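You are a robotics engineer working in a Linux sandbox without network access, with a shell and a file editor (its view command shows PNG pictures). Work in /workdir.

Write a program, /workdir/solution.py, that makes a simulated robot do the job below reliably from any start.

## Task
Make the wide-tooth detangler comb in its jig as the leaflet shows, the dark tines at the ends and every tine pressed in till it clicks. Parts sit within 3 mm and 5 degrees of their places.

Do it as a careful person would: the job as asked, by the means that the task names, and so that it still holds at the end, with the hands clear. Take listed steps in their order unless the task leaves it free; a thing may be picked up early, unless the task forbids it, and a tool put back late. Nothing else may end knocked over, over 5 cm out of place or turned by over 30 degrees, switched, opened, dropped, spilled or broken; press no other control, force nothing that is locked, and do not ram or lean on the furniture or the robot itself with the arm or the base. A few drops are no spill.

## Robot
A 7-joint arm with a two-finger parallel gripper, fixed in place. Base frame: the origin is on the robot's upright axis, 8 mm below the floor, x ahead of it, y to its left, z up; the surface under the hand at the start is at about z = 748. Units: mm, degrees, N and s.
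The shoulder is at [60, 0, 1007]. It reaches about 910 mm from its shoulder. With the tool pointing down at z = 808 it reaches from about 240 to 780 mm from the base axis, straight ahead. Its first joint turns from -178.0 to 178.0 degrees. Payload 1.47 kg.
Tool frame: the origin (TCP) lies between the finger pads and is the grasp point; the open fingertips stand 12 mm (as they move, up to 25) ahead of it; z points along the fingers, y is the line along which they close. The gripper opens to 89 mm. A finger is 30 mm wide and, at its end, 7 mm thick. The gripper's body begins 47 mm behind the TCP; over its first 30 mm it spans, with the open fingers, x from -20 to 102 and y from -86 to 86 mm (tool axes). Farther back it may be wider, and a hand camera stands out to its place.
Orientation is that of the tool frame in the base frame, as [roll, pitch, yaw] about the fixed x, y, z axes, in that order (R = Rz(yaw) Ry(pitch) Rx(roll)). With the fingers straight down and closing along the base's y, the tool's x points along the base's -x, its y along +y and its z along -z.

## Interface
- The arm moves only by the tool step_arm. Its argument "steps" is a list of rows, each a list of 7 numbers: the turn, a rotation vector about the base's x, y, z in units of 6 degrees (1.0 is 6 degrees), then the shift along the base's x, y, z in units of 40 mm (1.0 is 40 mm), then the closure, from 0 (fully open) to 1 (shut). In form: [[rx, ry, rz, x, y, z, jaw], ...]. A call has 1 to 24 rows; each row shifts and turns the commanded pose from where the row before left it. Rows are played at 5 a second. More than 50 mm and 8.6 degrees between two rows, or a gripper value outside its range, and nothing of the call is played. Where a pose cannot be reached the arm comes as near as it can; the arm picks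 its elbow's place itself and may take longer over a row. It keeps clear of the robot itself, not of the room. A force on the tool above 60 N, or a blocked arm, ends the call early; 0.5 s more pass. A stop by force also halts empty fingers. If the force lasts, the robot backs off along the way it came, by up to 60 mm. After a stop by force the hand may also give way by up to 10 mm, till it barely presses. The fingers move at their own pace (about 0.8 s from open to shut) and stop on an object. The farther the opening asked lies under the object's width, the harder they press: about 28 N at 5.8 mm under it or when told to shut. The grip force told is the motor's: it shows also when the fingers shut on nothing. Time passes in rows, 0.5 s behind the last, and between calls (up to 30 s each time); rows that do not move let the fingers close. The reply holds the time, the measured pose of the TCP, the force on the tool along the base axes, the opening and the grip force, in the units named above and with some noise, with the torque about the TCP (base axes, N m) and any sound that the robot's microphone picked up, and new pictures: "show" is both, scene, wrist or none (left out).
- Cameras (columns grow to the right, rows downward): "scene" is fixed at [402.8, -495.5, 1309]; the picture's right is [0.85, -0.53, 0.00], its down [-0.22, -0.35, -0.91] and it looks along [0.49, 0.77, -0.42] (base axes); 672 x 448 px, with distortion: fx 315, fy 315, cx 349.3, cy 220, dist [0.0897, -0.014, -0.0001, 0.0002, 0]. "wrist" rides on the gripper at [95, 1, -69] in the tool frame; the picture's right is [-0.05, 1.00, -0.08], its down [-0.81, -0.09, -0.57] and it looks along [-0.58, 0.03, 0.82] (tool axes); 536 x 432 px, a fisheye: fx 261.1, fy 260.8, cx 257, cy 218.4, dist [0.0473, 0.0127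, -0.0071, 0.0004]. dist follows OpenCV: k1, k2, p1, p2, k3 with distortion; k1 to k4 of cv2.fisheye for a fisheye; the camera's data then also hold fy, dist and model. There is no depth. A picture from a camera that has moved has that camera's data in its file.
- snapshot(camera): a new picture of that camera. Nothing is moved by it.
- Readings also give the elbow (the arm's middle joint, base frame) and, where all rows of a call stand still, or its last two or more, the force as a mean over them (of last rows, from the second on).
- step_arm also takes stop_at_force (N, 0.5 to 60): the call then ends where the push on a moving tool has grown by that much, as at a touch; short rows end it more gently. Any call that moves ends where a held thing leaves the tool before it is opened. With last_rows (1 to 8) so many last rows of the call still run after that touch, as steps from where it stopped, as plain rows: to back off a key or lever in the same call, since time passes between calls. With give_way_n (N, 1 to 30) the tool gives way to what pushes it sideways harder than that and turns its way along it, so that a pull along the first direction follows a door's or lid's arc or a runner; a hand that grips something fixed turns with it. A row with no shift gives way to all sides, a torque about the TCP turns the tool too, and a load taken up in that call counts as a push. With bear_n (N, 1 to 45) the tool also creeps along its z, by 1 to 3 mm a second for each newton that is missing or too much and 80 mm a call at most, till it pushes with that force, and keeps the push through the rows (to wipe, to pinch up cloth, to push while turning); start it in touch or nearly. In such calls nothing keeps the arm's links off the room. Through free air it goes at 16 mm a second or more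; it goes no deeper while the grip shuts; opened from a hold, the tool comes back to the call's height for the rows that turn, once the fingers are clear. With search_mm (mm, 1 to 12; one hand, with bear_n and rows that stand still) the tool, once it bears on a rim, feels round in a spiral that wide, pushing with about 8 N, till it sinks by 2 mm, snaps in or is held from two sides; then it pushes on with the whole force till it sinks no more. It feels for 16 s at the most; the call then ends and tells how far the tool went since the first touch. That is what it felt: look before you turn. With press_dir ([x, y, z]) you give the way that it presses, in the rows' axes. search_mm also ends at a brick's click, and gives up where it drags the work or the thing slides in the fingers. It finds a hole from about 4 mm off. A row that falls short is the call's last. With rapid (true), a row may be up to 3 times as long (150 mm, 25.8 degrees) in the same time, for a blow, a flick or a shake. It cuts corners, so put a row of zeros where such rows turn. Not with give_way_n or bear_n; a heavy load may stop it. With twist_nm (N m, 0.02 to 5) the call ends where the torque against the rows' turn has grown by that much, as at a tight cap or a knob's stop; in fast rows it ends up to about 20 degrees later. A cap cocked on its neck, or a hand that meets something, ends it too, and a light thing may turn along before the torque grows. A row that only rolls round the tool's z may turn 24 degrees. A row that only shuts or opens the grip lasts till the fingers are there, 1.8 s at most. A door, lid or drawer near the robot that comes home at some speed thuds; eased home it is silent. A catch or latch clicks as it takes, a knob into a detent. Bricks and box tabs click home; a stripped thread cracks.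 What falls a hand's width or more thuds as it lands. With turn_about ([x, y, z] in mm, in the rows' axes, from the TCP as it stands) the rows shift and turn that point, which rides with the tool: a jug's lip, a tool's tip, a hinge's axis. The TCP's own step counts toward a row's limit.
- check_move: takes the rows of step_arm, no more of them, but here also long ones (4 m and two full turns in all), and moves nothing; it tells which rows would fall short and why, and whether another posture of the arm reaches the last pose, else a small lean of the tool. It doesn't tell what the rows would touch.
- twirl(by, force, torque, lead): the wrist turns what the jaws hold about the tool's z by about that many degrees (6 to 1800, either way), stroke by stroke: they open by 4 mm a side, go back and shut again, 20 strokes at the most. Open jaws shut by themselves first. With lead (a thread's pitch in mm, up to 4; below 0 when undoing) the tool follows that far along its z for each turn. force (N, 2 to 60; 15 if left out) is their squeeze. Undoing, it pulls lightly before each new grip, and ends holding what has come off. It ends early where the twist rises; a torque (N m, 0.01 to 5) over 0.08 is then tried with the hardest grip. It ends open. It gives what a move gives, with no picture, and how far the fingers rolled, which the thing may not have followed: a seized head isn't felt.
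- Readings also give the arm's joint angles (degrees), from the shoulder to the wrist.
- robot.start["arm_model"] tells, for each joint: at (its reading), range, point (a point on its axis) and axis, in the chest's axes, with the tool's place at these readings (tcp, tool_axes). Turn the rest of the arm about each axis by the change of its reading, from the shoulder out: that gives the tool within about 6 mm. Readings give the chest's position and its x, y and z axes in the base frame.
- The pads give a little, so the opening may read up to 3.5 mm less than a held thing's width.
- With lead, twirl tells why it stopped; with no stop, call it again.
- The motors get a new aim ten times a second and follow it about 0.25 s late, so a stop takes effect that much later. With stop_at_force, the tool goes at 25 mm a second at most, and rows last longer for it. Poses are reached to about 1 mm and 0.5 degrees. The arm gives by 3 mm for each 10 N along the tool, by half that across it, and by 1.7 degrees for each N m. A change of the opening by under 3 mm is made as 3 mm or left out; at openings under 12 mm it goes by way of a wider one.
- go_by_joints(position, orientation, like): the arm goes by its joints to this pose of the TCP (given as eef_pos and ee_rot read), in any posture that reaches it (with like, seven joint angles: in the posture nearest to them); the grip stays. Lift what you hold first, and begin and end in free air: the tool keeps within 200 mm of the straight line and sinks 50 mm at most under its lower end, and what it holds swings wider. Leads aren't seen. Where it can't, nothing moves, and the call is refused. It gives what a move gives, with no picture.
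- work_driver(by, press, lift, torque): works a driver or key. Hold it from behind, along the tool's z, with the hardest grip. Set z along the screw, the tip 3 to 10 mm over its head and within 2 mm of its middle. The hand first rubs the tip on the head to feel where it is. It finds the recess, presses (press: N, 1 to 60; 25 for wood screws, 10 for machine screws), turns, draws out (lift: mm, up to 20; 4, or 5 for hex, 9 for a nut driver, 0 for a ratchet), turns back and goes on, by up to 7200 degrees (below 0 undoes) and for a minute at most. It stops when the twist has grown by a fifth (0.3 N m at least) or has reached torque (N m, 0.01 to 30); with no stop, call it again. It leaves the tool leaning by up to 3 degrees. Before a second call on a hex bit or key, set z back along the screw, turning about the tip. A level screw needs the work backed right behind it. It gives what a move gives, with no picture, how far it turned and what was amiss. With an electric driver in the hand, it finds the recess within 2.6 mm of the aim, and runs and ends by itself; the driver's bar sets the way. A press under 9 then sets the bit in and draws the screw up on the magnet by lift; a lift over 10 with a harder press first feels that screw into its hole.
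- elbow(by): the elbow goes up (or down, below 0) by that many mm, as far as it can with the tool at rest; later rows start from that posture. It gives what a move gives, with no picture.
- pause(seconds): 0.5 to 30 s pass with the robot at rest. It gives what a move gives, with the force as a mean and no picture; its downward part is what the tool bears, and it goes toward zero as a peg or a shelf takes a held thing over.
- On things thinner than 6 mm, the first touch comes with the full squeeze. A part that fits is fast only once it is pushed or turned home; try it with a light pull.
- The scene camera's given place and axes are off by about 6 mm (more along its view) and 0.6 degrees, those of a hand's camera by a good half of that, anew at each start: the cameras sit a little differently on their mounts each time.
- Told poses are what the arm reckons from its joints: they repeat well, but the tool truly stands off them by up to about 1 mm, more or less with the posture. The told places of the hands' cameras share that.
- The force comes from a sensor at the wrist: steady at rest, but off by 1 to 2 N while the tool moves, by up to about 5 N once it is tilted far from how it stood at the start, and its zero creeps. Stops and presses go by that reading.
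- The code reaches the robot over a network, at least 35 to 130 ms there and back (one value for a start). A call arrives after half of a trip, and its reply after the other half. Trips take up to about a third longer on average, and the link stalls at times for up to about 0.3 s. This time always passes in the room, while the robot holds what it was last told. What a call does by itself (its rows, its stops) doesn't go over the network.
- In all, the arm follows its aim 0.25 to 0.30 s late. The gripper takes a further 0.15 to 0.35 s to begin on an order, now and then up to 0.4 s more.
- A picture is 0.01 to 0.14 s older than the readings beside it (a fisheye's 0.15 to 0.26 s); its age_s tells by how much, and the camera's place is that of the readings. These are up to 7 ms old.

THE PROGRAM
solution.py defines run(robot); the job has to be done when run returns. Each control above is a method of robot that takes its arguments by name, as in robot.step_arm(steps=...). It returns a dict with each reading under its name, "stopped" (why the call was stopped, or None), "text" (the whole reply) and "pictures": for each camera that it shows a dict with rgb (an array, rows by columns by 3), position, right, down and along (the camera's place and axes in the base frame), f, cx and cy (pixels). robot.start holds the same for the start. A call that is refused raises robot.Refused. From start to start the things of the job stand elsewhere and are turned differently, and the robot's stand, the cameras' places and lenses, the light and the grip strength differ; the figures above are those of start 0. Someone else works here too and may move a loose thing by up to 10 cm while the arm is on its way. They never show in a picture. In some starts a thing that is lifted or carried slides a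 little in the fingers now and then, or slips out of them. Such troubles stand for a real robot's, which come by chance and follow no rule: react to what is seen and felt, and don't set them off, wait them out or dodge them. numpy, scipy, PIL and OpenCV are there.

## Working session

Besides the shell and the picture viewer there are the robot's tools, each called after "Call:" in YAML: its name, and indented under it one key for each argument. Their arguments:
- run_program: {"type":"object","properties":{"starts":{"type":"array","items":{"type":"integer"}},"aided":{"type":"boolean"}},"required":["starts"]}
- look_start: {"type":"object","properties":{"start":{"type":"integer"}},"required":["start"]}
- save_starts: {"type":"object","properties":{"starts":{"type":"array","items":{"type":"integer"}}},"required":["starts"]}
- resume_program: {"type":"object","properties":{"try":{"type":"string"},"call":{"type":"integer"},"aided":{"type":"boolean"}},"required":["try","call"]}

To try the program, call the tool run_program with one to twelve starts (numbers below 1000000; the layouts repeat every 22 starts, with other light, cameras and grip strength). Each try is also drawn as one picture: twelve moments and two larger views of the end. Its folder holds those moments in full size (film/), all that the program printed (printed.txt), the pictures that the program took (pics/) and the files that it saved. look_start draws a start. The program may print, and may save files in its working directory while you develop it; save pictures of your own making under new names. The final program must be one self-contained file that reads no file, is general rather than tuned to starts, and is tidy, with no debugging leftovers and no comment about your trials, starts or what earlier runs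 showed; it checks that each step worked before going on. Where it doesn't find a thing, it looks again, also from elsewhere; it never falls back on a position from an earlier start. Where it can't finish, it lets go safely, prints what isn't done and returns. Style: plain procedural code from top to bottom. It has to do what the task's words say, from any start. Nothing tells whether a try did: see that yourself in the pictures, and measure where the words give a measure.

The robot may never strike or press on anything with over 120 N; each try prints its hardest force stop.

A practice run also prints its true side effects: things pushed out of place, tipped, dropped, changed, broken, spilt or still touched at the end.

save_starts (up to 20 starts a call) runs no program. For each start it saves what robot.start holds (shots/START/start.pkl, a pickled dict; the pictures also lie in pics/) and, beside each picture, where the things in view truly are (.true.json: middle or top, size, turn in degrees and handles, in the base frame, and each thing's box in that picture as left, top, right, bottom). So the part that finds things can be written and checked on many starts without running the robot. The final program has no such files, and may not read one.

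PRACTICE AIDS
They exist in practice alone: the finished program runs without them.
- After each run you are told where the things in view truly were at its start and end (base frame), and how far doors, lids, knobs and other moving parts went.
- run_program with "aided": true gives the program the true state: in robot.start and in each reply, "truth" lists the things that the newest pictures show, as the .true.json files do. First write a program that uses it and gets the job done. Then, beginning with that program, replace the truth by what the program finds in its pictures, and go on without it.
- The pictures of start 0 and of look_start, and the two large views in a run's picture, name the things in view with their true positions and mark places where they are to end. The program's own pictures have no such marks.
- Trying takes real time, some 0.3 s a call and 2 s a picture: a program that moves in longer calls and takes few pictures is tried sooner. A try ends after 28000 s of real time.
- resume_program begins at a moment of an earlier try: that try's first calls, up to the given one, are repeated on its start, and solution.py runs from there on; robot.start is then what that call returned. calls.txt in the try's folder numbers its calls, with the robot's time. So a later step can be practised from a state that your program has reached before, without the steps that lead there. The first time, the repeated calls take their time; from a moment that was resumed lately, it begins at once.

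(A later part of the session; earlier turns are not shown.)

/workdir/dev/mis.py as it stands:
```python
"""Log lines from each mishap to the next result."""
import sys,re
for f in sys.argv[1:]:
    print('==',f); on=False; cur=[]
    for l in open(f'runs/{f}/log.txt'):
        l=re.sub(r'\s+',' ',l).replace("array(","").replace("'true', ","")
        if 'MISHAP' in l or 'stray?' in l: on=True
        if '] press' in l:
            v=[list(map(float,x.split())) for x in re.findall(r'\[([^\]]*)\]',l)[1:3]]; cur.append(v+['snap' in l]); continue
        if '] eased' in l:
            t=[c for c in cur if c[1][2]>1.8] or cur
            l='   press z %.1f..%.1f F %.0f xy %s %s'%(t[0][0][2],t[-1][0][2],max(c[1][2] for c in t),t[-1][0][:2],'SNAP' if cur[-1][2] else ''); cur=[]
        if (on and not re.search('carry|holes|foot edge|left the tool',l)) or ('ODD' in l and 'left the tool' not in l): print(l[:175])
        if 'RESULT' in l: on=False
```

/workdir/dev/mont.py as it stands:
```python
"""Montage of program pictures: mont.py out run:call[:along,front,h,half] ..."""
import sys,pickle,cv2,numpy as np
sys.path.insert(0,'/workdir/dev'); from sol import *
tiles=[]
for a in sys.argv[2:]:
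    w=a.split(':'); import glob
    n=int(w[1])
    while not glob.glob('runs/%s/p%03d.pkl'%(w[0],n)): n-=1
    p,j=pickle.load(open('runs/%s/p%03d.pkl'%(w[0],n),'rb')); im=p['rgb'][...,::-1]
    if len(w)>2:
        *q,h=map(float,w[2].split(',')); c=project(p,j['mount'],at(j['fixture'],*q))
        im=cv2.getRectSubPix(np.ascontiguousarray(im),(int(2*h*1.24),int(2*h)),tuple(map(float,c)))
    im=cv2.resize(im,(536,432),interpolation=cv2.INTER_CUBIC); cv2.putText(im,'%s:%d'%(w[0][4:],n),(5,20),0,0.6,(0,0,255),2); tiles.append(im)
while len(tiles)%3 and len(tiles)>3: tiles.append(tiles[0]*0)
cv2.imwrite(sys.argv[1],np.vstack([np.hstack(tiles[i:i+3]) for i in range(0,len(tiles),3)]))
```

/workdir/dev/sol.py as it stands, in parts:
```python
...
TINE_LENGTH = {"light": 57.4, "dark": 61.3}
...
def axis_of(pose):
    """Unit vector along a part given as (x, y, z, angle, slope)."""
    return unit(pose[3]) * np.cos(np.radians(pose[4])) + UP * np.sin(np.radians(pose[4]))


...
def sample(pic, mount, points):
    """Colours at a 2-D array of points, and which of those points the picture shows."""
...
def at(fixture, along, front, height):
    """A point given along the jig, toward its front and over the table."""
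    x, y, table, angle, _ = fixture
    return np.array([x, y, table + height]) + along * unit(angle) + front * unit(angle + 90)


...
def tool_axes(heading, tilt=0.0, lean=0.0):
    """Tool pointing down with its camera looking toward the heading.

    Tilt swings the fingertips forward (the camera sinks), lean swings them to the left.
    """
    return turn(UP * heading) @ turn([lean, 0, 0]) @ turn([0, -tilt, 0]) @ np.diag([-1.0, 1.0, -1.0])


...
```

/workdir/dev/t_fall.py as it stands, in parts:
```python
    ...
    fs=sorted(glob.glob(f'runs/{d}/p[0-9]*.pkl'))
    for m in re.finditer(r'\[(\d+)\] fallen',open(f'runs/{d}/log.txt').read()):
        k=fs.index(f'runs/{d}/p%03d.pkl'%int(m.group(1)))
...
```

View /workdir/dev/m.png

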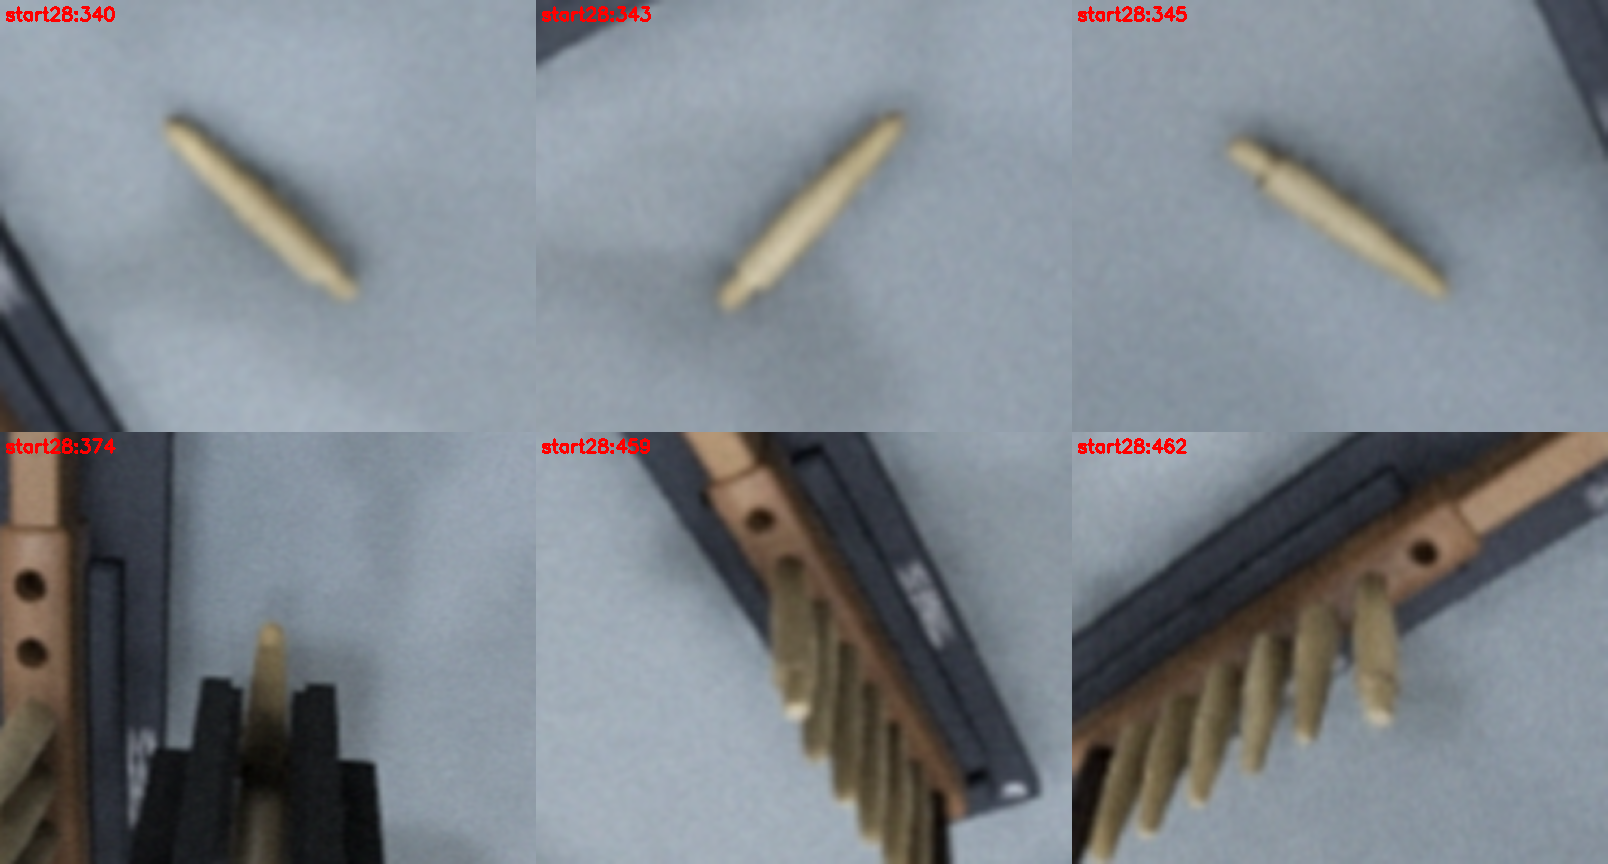

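```bash
cd /workdir && python3 dev/mis.py 036_start30 036_start36 036_start37 | grep -v "follow\|held spine\|contrast" | cut -c1-130 | head -130
```

```text
== 036_start30
[35] MISHAP the part slipped out of the fingers [ -1. 157. 55.] 
[41] spine grip (7.742945635521103, 0, 0.0, 0.0) 
[45] over spine [ 306.49 -399.24 760.33 112.89 0.01] None 
[49] gap 15.6 15.31 [-0.11 0.36 0.13] 21.1 
[63] spine down [-0.47 0.11 2.33] [-0.4 1.1 0.7] 
[77] spine off [-0.16 -0.06 1.09] [-0.05 -0.08] 
[77] RESULT spine 
[266] MISHAP the part slipped out of the fingers [60. 55. 78.] 
[271] stray? [59. 93. 5.] 
[278] fit tine light [59.69 93.44 4.34] [94.7 -0.11] level 0.34 None 
[278] flat ease -19.94 
[278] loose grip 16.96 (0, 31, 21, -5, 0, 2.0, 3.8) 
   press z -0.7..-0.7 F 3 xy [0.18, -0.08] 
[303] gap 8.8 8.76 [-0.39 0.41 -0.28] 20.9 
[315] stray? [ 58. 111. 5.] 
[322] fit tine light [ 59.64 110.6 4.35] [375.77 -0.28] level 0.34 None 
[322] flat ease 14.28 
   press z -0.5..-0.5 F 4 xy [0.32, -0.79] 
[346] ground 0.31 
[347] gap 8.8 8.76 [-0.2 0.73 -1.53] 21.0 
[350] MISHAP the part slipped out of the fingers [28. 50. 75.] 
[355] stray? [43. 47. 5.] 
[362] fit tine light [44.84 46.52 4.41] [357.45 -0.47] level 0.33 None 
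[362] flat ease -11.0 
[362] loose grip 23.09 (90, 29, 70, 0, 0, 3.3, 4.1) 
   press z -0.8..-0.8 F 3 xy [0.07, -0.41] 
[388] gap 57.6 57.8 [ 0.12 -0.02 0.69] 21.2 
[400] stray? [59. 76. 5.] 
[407] fit tine light [60.74 76.95 4.39] [36.94 -0.02] level 0.36 None 
[407] flat ease 14.95 
   press z -0.5..-0.5 F 4 xy [-0.08, -0.25] 
[430] ground 0.35 
[431] gap 8.4 8.76 [-0.67 0.65 -0.77] 20.9 
[435] foot [-0.1 0.8] None 58.0 [ 6.5 0. 44.77] 
   press z 0.5..-6.0 F 9 xy [0.22, -0.1] 
[454] nudge [-0.43 2.62 1.26] 
   press z 0.8..0.2 F 36 xy [0.73, 0.94] 
[495] RESULT 5 2 [-66.7, 34.8, 6.4, 89.7, -4.1, 55.6, 106.3] 
[543] MISHAP the part slipped out of the fingers [-94. 52. 78.] 
[548] stray? [-101. 56. 5.] 
[555] fit tine dark [-98.78 56.55 5.55] [ 0.45 -0.97] level 0.3 None 
[555] flat ease -8.55 
[555] loose grip 9.09 (0, 22, 22, 0, 0, 3.3, 5.4) 
   press z -1.8..-1.8 F 2 xy [-0.22, -0.06] 
[580] gap 0.0 10.37 [-0.57 0.19 -0.09] 15.9 
[581] MISHAP the fingers didn't get the part [-108. 57. 25.] 
[586] stray? [-48. 83. 5.] 
[593] fit tine dark [-45.83 83.44 5.43] [ 5.36 -1.77] level 0.29 None 
[593] flat ease 10.36 
   press z -0.8..-0.8 F 2 xy [-0.02, 0.01] 
[616] ground 0.16 
[617] gap 10.4 10.37 [-0.48 0.07 -1.06] 20.9 
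[621] foot [0.2 0.8] None 58.0 [ 6.94 0. 44.35] 
   press z -1.1..-6.8 F 5 xy [-0.07, 0.52] SNAP
[636] RESULT 7 2 [-94.5, 32.0, 25.4, 113.9, 49.9, 25.6, 75.3] 
== 036_start36
[217] MISHAP the tine didn't find its hole [64. 77. 48.] 
[222] stray? [65. 73. 5.] 
[229] fit tine light [65.75 74.23 4.46] [35.07 -0.15] level 0.33 None 
[229] flat ease 14.61 
   press z -1.5..-1.5 F 5 xy [0.23, -0.22] 
[253] ground -0.73 
[254] gap 8.8 8.91 [-0.01 0.09 1.24] 27.9 
[258] foot [-0.8 0.05] None 58.0 [ 6.78 0. 45.24] 
   press z -0.8..-2.8 F 11 xy [-0.09, -0.07] 
[276] nudge [-2.61 0.37 -1.5 ] 
   press z 10.9..-4.5 F 1 xy [0.29, 0.91] 
[297] MISHAP it didn't click [68. 1. 97.] 
[302] stray? [77. -0. 23.] 
[309] fit tine light [121.33 44.15 4.49] [-29.62 -0.79] level 0.32 None 
[309] flat ease -34.15 
[309] loose grip 22.85 (0, 14, 21, 24, 0.85, 3.3, 3.3) 
   press z -0.4..-0.4 F 5 xy [-0.43, -0.16] 
[334] gap 8.8 8.91 [-0.38 0.02 1.09] 28.0 
[346] stray? [58. 73. 5.] 
[353] fit tine light [59.8 74.34 4.46] [51.02 -0.27] level 0.37 None 
[353] flat ease 14.28 
   press z -1.2..-1.2 F 3 xy [0.55, -0.41] 
[376] ground -0.45 
[377] gap 8.8 8.91 [0.02 0.09 1.08] 28.1 
[381] foot [-0.25 0.65] None 58.0 [ 6.83 0. 45.23] 
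   press z 1.4..1.4 F 7 xy [0.44, -0.3] 
   press z -0.1..-3.2 F 9 xy [-0.34, -0.04] 
[410] nudge [-1.43 0.67 -0.39] 
   press z 4.7..-1.5 F 20 xy [0.07, 0.56] SNAP
[436] RESULT 1 2 [11.9, 34.6, 17.1, 92.2, -11.6, 55.0, 123.6] 
[531] MISHAP the part slipped out of the fingers [125. 64. 79.] 
[537] stray? [ 82. 123. 5.] 
[544] fit tine light [ 81.65 123.4 4.46] [190.02 -0.42] level 0.31 None 
[544] flat ease 8.47 
   press z -1.4..-1.4 F 6 xy [-0.46, 0.11] 
[568] ground -0.58 
[569] gap 8.8 8.91 [ 0.1 -0.24 1.08] 28.0 
[575] foot [-0.6 0.2] None 58.0 [ 6.74 0. 45.04] 
   press z -1.9..-5.1 F 11 xy [0.02, -0.13] 
[595] nudge [-2.41 0.94 -0.61] 
   press z 3.7..-1.8 F 12 xy [-1.03, 0.8] SNAP
[617] RESULT 4 1 [36.2, 30.9, -17.1, 98.2, 10.8, 52.3, 105.3] 
[692] MISHAP it slid in the fingers [19. 82. 58.] 
[698] stray? [-4. 73. 5.] 
[707] fit tine light [-2.91 73.52 4.41] [19.14 -0.17] level 0.36 None 
[707] flat ease 13.76 
   press z -1.7..-1.7 F 5 xy [-0.0, -0.41] 
[731] ground -0.83 
[732] gap 8.8 8.91 [ 0.21 -0.39 1.09] 27.3 
[736] foot [ 0. -0.1] None 58.0 [ 6.59 0. 45.06] 
   press z 0.4..0.4 F 9 xy [-0.15, -0.13] 
   press z -1.4..-4.7 F 10 xy [0.2, 0.37] 
[768] nudge [-2.57 0.06 -0.72] 
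   press z 4.2..-1.3 F 14 xy [0.05, 0.41] SNAP
[791] RESULT 6 1 [31.9, 29.0, -14.6, 100.6, 8.9, 51.6, 103.8] 
== 036_start37
[253] MISHAP the part slipped out of the fingers [11. 52. 79.] 
[259] stray? [58. 66. 5.] 
[267] fit tine light [60.46 66.3 4.34] [16.38 -0.23] level 0.35 None 
[267] flat ease -0.91 
[267] loose grip 23.7 (0, 31, 21, -5, 0, 3.3, 1.7) 
   press z -0.4..-0.4 F 4 xy [-0.4, -0.27] 
[293] gap 8.5 8.68 [-0.29 -0.45 2.88] 27.6 
[304] stray? [58. 74. 5.] 
[311] fit tine light [60.51 75.27 4.15] [34.24 -0.33] level 0.36 None 
[311] flat ease 14.14 
   press z -2.2..-2.2 F 5 xy [-0.15, -0.08] 
[335] ground -1.4 
[336] gap 8.5 8.68 [-0.93 0.58 -1.17] 28.5 
[340] foot [ 0.05 -0.25] None 58.0 [ 6.17 0. 44.66] 
   press z -2.0..-5.0 F 11 xy [0.03, 0.04] 
[360] nudge [-4.51 -1.31 -2.54] 
   press z 2.4..-1.4 F 9 xy [-1.17, 0.94] SNAP
```

```bash
cd /workdir && R=036_start30 && ls runs/$R/*.pkl | tail -4 && python3 dev/mont.py dev/m.png $R:435:6,50,45,70 $R:641:35,0,50,60 $R:646:35,0,50,60
```

```text
runs/036_start30/p621.pkl
runs/036_start30/p641.pkl
runs/036_start30/p644.pkl
runs/036_start30/p646.pkl
```

View /workdir/dev/m.png

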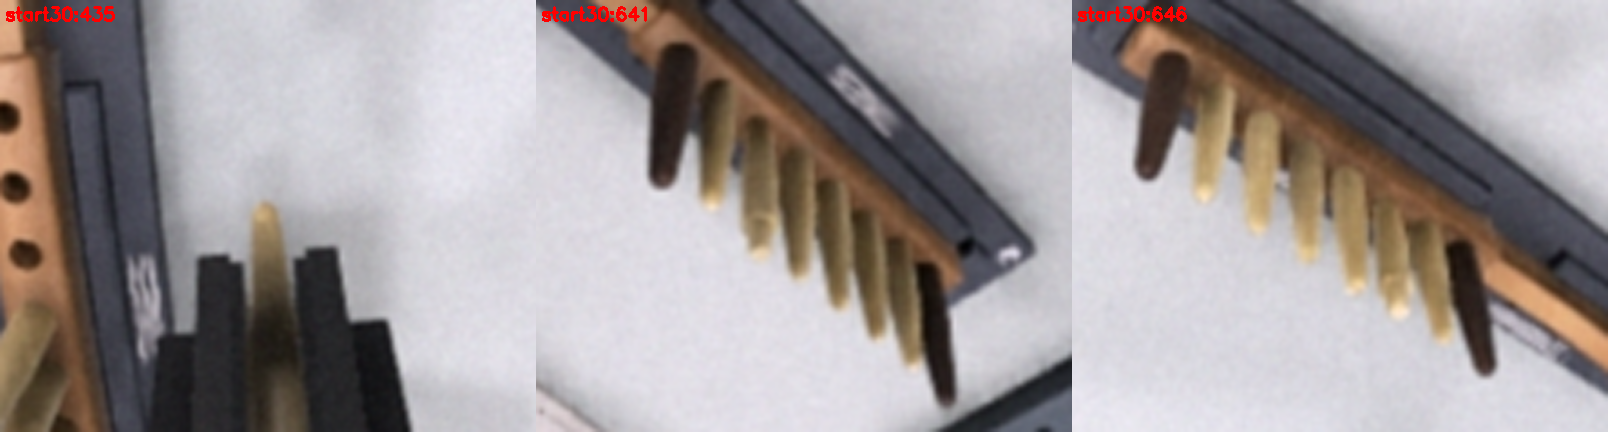

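```bash
cd /workdir && cat > dev/strays.py <<'EOF'
"""Collects every accepted stray-tine fit with its three pictures -> dev/strays.pkl"""
import sys,re,glob,pickle,numpy as np
sys.path.insert(0,'/workdir/dev'); from sol import *
out=[]
for f in sorted(glob.glob('runs/*/log.txt')):
    d=f[:-8]; L=open(f).read().split('\n')
    calls=sorted(int(p[len(d)+2:-4]) for p in glob.glob(d+'/p*.pkl'))
    for a,b in zip(L,L[1:]):
        m=re.match(r'\[(\d+)\] fit tine (\w+) \[([^\]]*)\] \[([^\]]*)\] level ([\d.]+)',a); c=re.match(r'\[\d+\] contrast ([-\d.]+) \[([^\]]*)\]',b)
        if not m or not c: continue
        inner=list(map(float,c[2].split()))
        if not (float(c[1])>1.0 and inner[0]>0.3*inner[1]+40): continue
        n=int(m[1]); ks=[k for k in calls if k<=n][-3:]
        P=[pickle.load(open(d+'/p%03d.pkl'%k,'rb')) for k in ks]
        j=P[-1][1]; loc=np.array(list(map(float,m[3].split()))); ang=np.array(list(map(float,m[4].split())))
        pose=np.array([*at(j['fixture'],*loc),ang[0]+j['fixture'][3],ang[1]])
        out.append(dict(name=d[5:]+':%d'%n,kind=m[2],pose=pose,loc=loc,level=float(m[5]),pics=[p for p,_ in P],job=j,line=a))
pickle.dump(out,open('dev/strays.pkl','wb')); print(len(out), sum(o['kind']=='dark' for o in out), sum(abs(axis_of(o['pose'])[2])>0.9 for o in out), sorted({o['name'][:3] for o in out}))
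print([o['line'][-90:] for o in out[:3]]); print([t for t in out[0]['pics'][0]['truth'] if 'tine' in t['name']][:1])
EOF
python3 dev/strays.py
```

```text
284 25 15 ['026', '029', '033', '034', '035', '036']
["18 52.38  5.29] [ 2.26 -2.41] level 0.34 ('true', array([ 0.53,  0.54, -1.03]), 90, 175.0)", "110.09   5.3 ] [196.29   0.26] level 0.32 ('true', array([-1.31, -0.  , -1.04]), 90, 10.0)", "72 60.53  6.12] [14.85 -0.96] level 0.3 ('true', array([ 1.88,  0.89, -0.17]), 90, -164.0)"]
[{'name': 'end tine', 'centre': [627.0, 249.0, 790.0], 'size': [10.0, 10.0, 60.0], 'yaw': -6.0, 'tilt': 0, 'foot_top_z': [760.0, 820.0]}]
```

```bash
cd /workdir && cat > dev/t_prof.py <<'EOF'
import sys,pickle,numpy as np,cv2
sys.path.insert(0,'/workdir/dev'); from sol import *
S=pickle.load(open('dev/strays.pkl','rb'))
t=np.arange(-40,40.1,0.5); y=np.arange(-9,9.1,0.5)
def profs(o):
    j=SimpleNamespace(**o['job']); ax=axis_of(o['pose']); R=[]
    for p in o['pics']:
        ray=o['pose'][:3]-p['position']; ray/=np.linalg.norm(ray); side=np.cross(ax,ray); sn=np.linalg.norm(side); side/=sn
        pts=o['pose'][:3]+j.size*(t[:,None,None]*ax+y[None,:,None]*side)
        c,sh=sample(p,j.mount,pts); c=c/p['ground']
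        v=c[...,0]-c[...,2]; lg=np.log(c[...,0]+.04)-np.log(c[...,2]+.04)
        R.append([ (w.sum(1)/w.sum(1)[abs(t)<20].mean()) for w in (v,lg)])
    return np.array(R)
im=np.full((900,1500,3),255,np.uint8); acc={'light':[],'dark':[]}
for o in S:
    if abs(o['pose'][4])>4 or o['loc'][2]>7 or o['loc'][1]<45 or abs(o['loc'][0])>140: continue
    R=profs(o).mean(0); L=TINE_LENGTH[o['kind']]/2
    if R[0][(t>-L+10)&(t<-L+18)].mean()<R[0][(t<L-10)&(t>L-18)].mean(): R=R[:,::-1]; print('flip',o['name'],end='; ')
    acc[o['kind']].append(R)
    for k in (0,1):
        pts=np.c_[750*k+375+t*9,(440 if o['kind']=='light' else 890)-R[k]*330].astype(np.int32); cv2.polylines(im,[pts],False,(200,100,0),1,cv2.LINE_AA)
for k in (0,1):
    for x in range(-40,41,10): cv2.line(im,(750*k+375+9*x,0),(750*k+375+9*x,900),(200,200,200))
cv2.imwrite('dev/m.png',im)
for k,a in acc.items(): print('\n',k,len(a),np.median(a,0)[0][::4].round(2))
EOF
python3 dev/t_prof.py
```

```text
flip 026_start20:282; flip 029_start27:370; flip 029_start27:559; flip 029_start27:600; flip 036_start28:345; flip 036_start30:322; flip 036_start30:362; flip 036_start30:407; 
 light 180 [ 0.01  0.01  0.   -0.02 -0.01  0.15  0.48  0.62  0.64  0.68  0.84  1.    1.06  1.07  1.07  1.07  1.08  1.08  1.08  1.08  1.08  1.07  1.04  1.01  0.98  0.94  0.91  0.87  0.84  0.8   0.77  0.73  0.69  0.57  0.3   0.05
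 -0.01 -0.    0.01  0.01  0.01]

 dark 16 [-0.05 -0.04 -0.07 -0.06  0.09  0.26  0.35  0.36  0.5   0.77  1.01  1.08  1.09  1.09  1.11  1.11  1.1   1.1   1.13  1.11  1.1   1.05  1.02  0.97  0.93  0.91  0.86  0.83  0.78  0.76  0.69  0.65  0.63  0.55  0.34  0.1
 -0.03  0.    0.01  0.04  0.02]
```

View /workdir/dev/m.png

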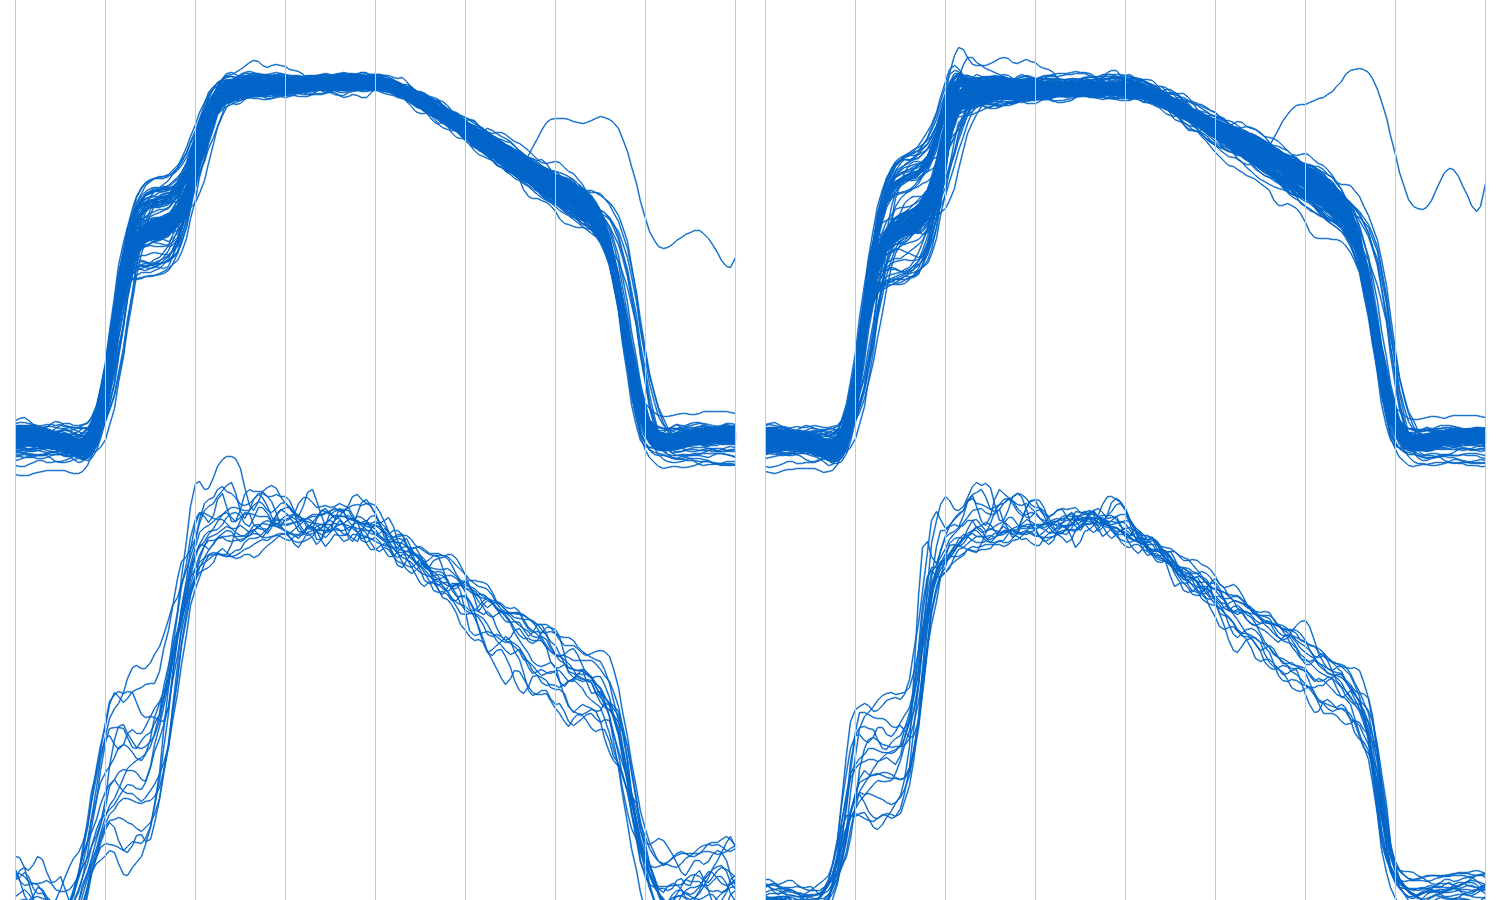

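```bash
cd /workdir && echo "RESULTs without a snap just before:"; for f in runs/0[2-3]*/log.txt; do awk -v f=$f '/snap/{s=1} /RESULT [0-9]/{n++; if(!s) print f,$1,$2,$3,$4; s=0}' $f; done; cat runs/0[2-3]*/log.txt | grep -c "RESULT [0-9]"; for d in runs/029* runs/036*; do echo -n "${d:5}: "; grep "spine down\|spine rubbed\|spine off" $d/log.txt | sed -E 's/\[[0-9]+\] spine (.)[a-z]* \[ *[-0-9.]+ +[-0-9.]+ +([-0-9.]+) *\].*/\1\2/' | tr '\n' ' '; echo; done
```

```text
RESULTs without a snap just before:
runs/029_start27/log.txt [684] RESULT 3 1
runs/036_start30/log.txt [495] RESULT 5 2
201
029_start22: d8.29 r2.18 o0.98 
029_start24: d7.78 r2.41 d8.2 r2.63 o0.96 
029_start25: d8.5 r6.29 d8.33 r5.88 d7.39 r2.41 o1.25 
029_start26: d2.47 r1.85 o1.22 
029_start27: d1.6 o0.88 
029_start42: d5.28 r1.72 o1.12 
036_start28: d8.56 r3.05 d9.39 r2.95 d6.95 r2.78 o1.15 
036_start29: d6.97 r1.15 o1.22 
036_start30: d2.33 o1.09 
036_start32: d9.59 r3.31 d6.8 r6.22 d9.88 r7.68 d10.27 r2.77 d6.49 r6.2 d8.52 r3.1 o1.47 
036_start33: d6.2 r3.37 d6.64 r3.75 d7.15 r3.66 d6.07 r2.74 d6.41 r3. d6.44 r3.04 o0.94 
036_start34: d7.23 r3.06 d1.97 o0.9 
036_start35: d1.31 o1.02 
036_start36: d7.12 r2.34 o0.82 
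036_start37: d1.4 o0.38 
036_start45: d3.27 r3.15 d1.31 o1.17 
```

```bash
cd /workdir && awk -F'[][]' '$2>=60 && $2<=217' runs/036_start36/log.txt | sed 's/  */ /g' | grep -v "carry" | awk '/press/{last=$0; next} /eased/{print last} {print}' | cut -c1-130
```

```text
[61] spine off [ 0.78 -0.1 0.82] [0.07 0.06]
[61] RESULT spine
[61] TAKE dark [541.64 -4.89 743.25] cost 4.8 heading -40.0 tilt 0.0
[70] gap 10.4 10.55 [-0.02 0.12 0.66] 28.1
[76] holes [ 1.32 -0.44 0. ] 0.07 8 None
[76] foot edge 0.39
[76] foot [-0.6 1.4] None 20.0 [-8.4 0. 42.86]
[95] press [-0.37 0.34 -9.17] [-0.03 0.12 12.79] 10.4 snap
[96] eased [ 0.28 -0.53 0.89] 0.97 8.2
[97] RESULT 0 0 [27.1, 37.9, 0.0, 92.2, -0.1, 49.7, 117.6]
[97] TAKE light [664.52 -5.93 743.25] cost 4.8 heading 40.0 tilt 0.0
[107] gap 8.8 8.91 [0. 0.04 0.63] 28.1
[115] holes [1. 0.05 0. ] 0.07 7 None
[115] foot edge 0.16
[115] foot [1.1 1.85] None 20.0 [-8.12 0. 42.05]
[127] press [ 0.87 -0.96 0.96] [-0.92 2.1 8.85] 8.8 
[128] eased [-0.31 0.3 0.05] -0.95 -0.01
[138] press [ 0.91 -0.63 0.89] [-0.39 1.55 7.98] 8.8 
[139] eased [-0.25 -0.38 2.58] -1.08 0.19
[150] press [ 0.57 -0.6 1.05] [-0.78 2.12 8.84] 8.8 
[151] eased [-0.23 0.14 0.84] -1.08 0.03
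[162] press [ 0.47 -0.05 0.96] [0.32 0.5 8.43] 8.8 
[163] eased [0.1 0.22 0.23] -0.94 -0.03
[173] press [0.58 0. 0.97] [-0.55 0.99 7.76] 8.8 
[174] eased [-0.39 -0.04 1.06] -0.96 -0.0
[185] press [-0.14 0.04 0.96] [-1.21 1.84 9.65] 8.8 
[186] eased [-0.05 0.11 1.25] -0.95 -0.01
[197] press [-0.09 -0.67 1.03] [-1.24 0.36 8.95] 8.8 
[198] eased [ 0.33 -0.34 0.65] -1.01 -0.02
[209] press [-0.09 -0.63 0.99] [-1.09 1.45 8.19] 8.8 
[210] eased [-0.36 -0.08 0.09] -0.96 -0.03
[217] MISHAP the tine didn't find its hole [64. 77. 48.]
```

```bash
cd /workdir && for d in runs/029* runs/036*; do echo -n "${d:5}: "; grep "spine rubbed" $d/log.txt | tail -1 | sed -E 's/.*rubbed (\[[^]]*\]).*/\1/' | tr '\n' ' '; grep "spine off" $d/log.txt | tail -1 | sed 's/.*off/off/' | tr '\n' ' '; python3 - $d <<'EOF'
import sys,re,numpy as np
h=[list(map(float,m.split()))[:2] for m in re.findall(r'\] holes \[([^\]]*)\]',open(sys.argv[1]+'/log.txt').read())]
f=[list(map(float,m.split()))[:2] for m in re.findall(r'\] foot \[([^\]]*)\]',open(sys.argv[1]+'/log.txt').read())]
print('holes',np.mean(h,0).round(2),np.std(h,0).round(2),'foot',np.median(f,0).round(2),np.std(f,0).round(2))
EOF
done | sed 's/  */ /g'; R=036_start36; python3 dev/mont.py dev/m.png $R:115:65,50,40,40 $R:$(grep "\] foot \[" runs/$R/log.txt | sed -n 5p | sed -E 's/\[([0-9]+)\].*/\1/'):51,50,40,40 $R:76:80,50,40,40
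```

```text
029_start22: [-0.3 0.06 2.18] off [ 0.73 -0.2 0.98] [0.02 0.03] holes [ 0.1 -0.21] [0.34 0.28] foot [-0.3 1.25] [0.18 0.52]
029_start24: [-0.12 0.42 2.63] off [ 0.84 -0.03 0.96] [-0. 0.23] holes [ 0.12 -0.07] [0.5 0.41] foot [0.4 2.15] [0.23 0.95]
029_start25: [-0.52 0.01 2.41] off [-0.01 -0.02 1.25] [-0.2 -0.1] holes [0.24 0.03] [0.34 0.27] foot [0.2 1.18] [0.18 0.37]
029_start26: [-0.86 0.16 1.85] off [ 1.02 -0.05 1.22] [ 0.16 -0.01] holes [0.84 0.11] [0.49 0.21] foot [-0.1 0.95] [0.19 0.79]
029_start27: off [0.67 0.14 0.88] [-0.02 0.13] holes [ 0.88 -0.14] [0.39 0.17] foot [-0.05 0.35] [0.29 0.52]
029_start42: [-0.46 -0.07 1.72] off [0.76 0.01 1.12] [-0.18 0.05] holes [ 0.02 -0.54] [0.26 0.26] foot [0.3 1.55] [0.32 0.83]
036_start28: [-0.19 0.29 2.78] off [0.76 0.32 1.15] [0.07 0.21] holes [0.29 0.19] [0.36 0.13] foot [0.1 1.25] [0.27 0.63]
036_start29: [ 0.41 -0.2 1.15] off [-0.3 -0.46 1.22] [ 0.06 -0.08] holes [0.33 0.06] [0.25 0.24] foot [0.4 1.02] [0.19 0.5 ]
036_start30: off [-0.16 -0.06 1.09] [-0.05 -0.08] holes [ 0.8 -0.16] [0.45 0.35] foot [-0.05 0.8 ] [0.15 0.38]
036_start32: [-1.62 -0.08 3.1 ] off [ 0.8 -0.35 1.47] [-0.03 0.09] holes [-0.28 0.25] [0.33 0.29] foot [0.3 1.78] [0.14 0.53]
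036_start33: [-0.99 -0.22 3.04] off [ 0.78 -0.36 0.94] [-0.07 0.04] holes [-0.52 -0.31] [0.31 0.27] foot [-0.3 2.52] [0.13 0.61]
036_start34: [-1.62 0.11 3.06] off [ 0.81 -0.46 0.9 ] [0.01 0.01] holes [ 1.32 -0.18] [0.16 0.32] foot [-0.12 2. ] [0.23 0.32]
036_start35: off [ 0.74 -0.46 1.02] [-0.03 -0.11] holes [0.09 0.02] [0.3 0.27] foot [0.45 1.55] [0.26 0.64]
036_start36: [-0.5 0.26 2.34] off [ 0.78 -0.1 0.82] [0.07 0.06] holes [ 0.95 -0.01] [0.32 0.23] foot [-0.1 1.32] [0.8 0.81]
036_start37: off [0.77 0.07 0.38] [0.09 0.04] holes [1.04 0.19] [0.5 0.35] foot [-0.28 1.4 ] [0.3 0.69]
036_start45: [ 0.04 -0.72 3.15] off [-0.24 0.47 1.17] [ 0.03 -0.07] holes [ 1.24 -1.18] [0.43 0.42] foot [0.22 1.55] [0.13 0.7 ]
```

View /workdir/dev/m.png

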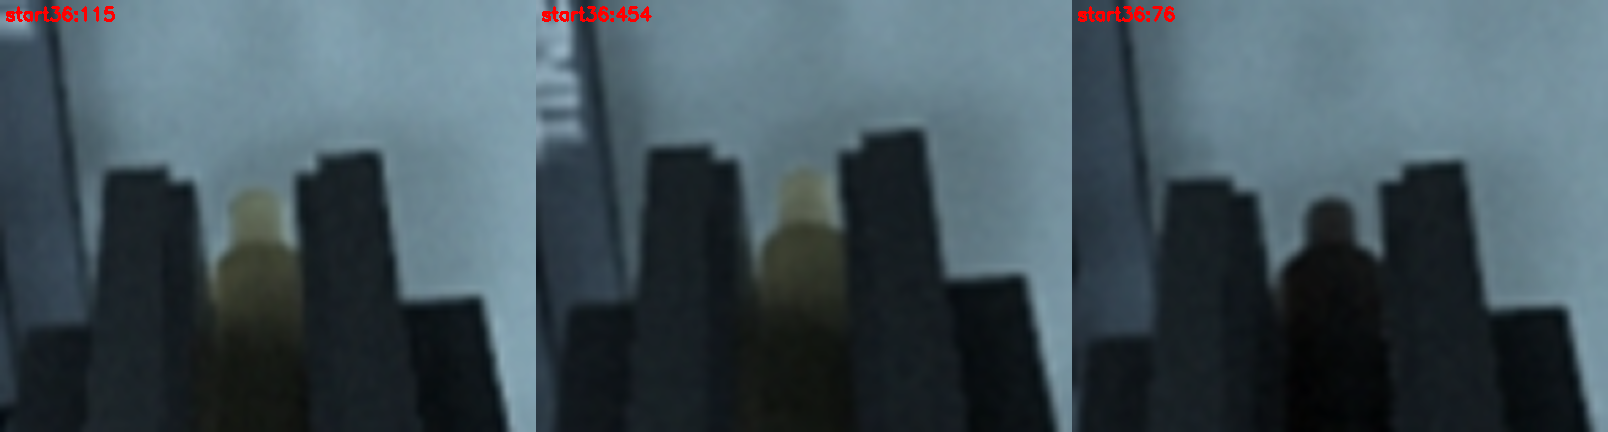

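```bash
cd /workdir && grep "\] foot \[" runs/036_start36/log.txt | cut -c1-70; grep survey runs/036_start36/log.txt; cat > dev/t_foot.py <<'EOF'
import sys,pickle,numpy as np,cv2,re
sys.path.insert(0,'/workdir/dev'); from sol import *
tiles=[]
for d in sys.argv[1:]:
  for l in open(f'runs/{d}/log.txt'):
    m=re.match(r'\[(\d+)\] foot \[([^\]]*)\].* ([\d.]+) \[([^\]]*)\]$',l.strip())
    if not m: continue
    p,j=pickle.load(open('runs/%s/p%03d.pkl'%(d,int(m[1])),'rb')); foot=np.array(list(map(float,m[4].split()))); axis=tool_axes(0,float(m[3])-20)[2]
    below,beside=np.arange(-22,10,.075),np.arange(-80,81)*.1
    pts=foot-below[:,None,None]*axis+beside[None,:,None]*np.array([0,1.,0])
    c,_=sample(p,j['mount'],p['tcp']+pts@p['tool'].T); im=np.ascontiguousarray(np.clip(c/p['ground']*200,0,255).astype(np.uint8)[::-1,:,::-1])
    b,e=map(float,m[2].split()); cv2.circle(im,(int(80+b*10),int((10-e)/.075)),2,(0,0,255),-1); cv2.putText(im,m[1],(5,20),0,.6,(0,0,255)); tiles.append(im)
cv2.imwrite('dev/m.png',np.hstack(tiles[:11]))
EOF
python3 dev/t_foot.py 036_start36
```

```text
[76] foot [-0.6  1.4] None 20.0 [-8.4   0.   42.86]
[115] foot [1.1  1.85] None 20.0 [-8.12  0.   42.05]
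[258] foot [-0.8   0.05] None 58.0 [ 6.78  0.   45.24]
[381] foot [-0.25  0.65] None 58.0 [ 6.83  0.   45.23]
[454] foot [0.85 1.25] None 20.0 [-8.25  0.   41.96]
[493] foot [1.35 2.  ] None 20.0 [-8.64  0.   42.03]
[575] foot [-0.6  0.2] None 58.0 [ 6.74  0.   45.04]
[635] foot [1.3 2.3] None 20.0 [-7.99  0.   42.99]
[736] foot [ 0.  -0.1] None 58.0 [ 6.59  0.   45.06]
[807] foot [-0.2  1.4] None 20.0 [-7.55  0.   42.77]
[21] survey [ 5.11 -2.37  2.19  0.02  0.41  0.08] [604.78 194.58 737.37  89.51   1.02] 44 0.25
```

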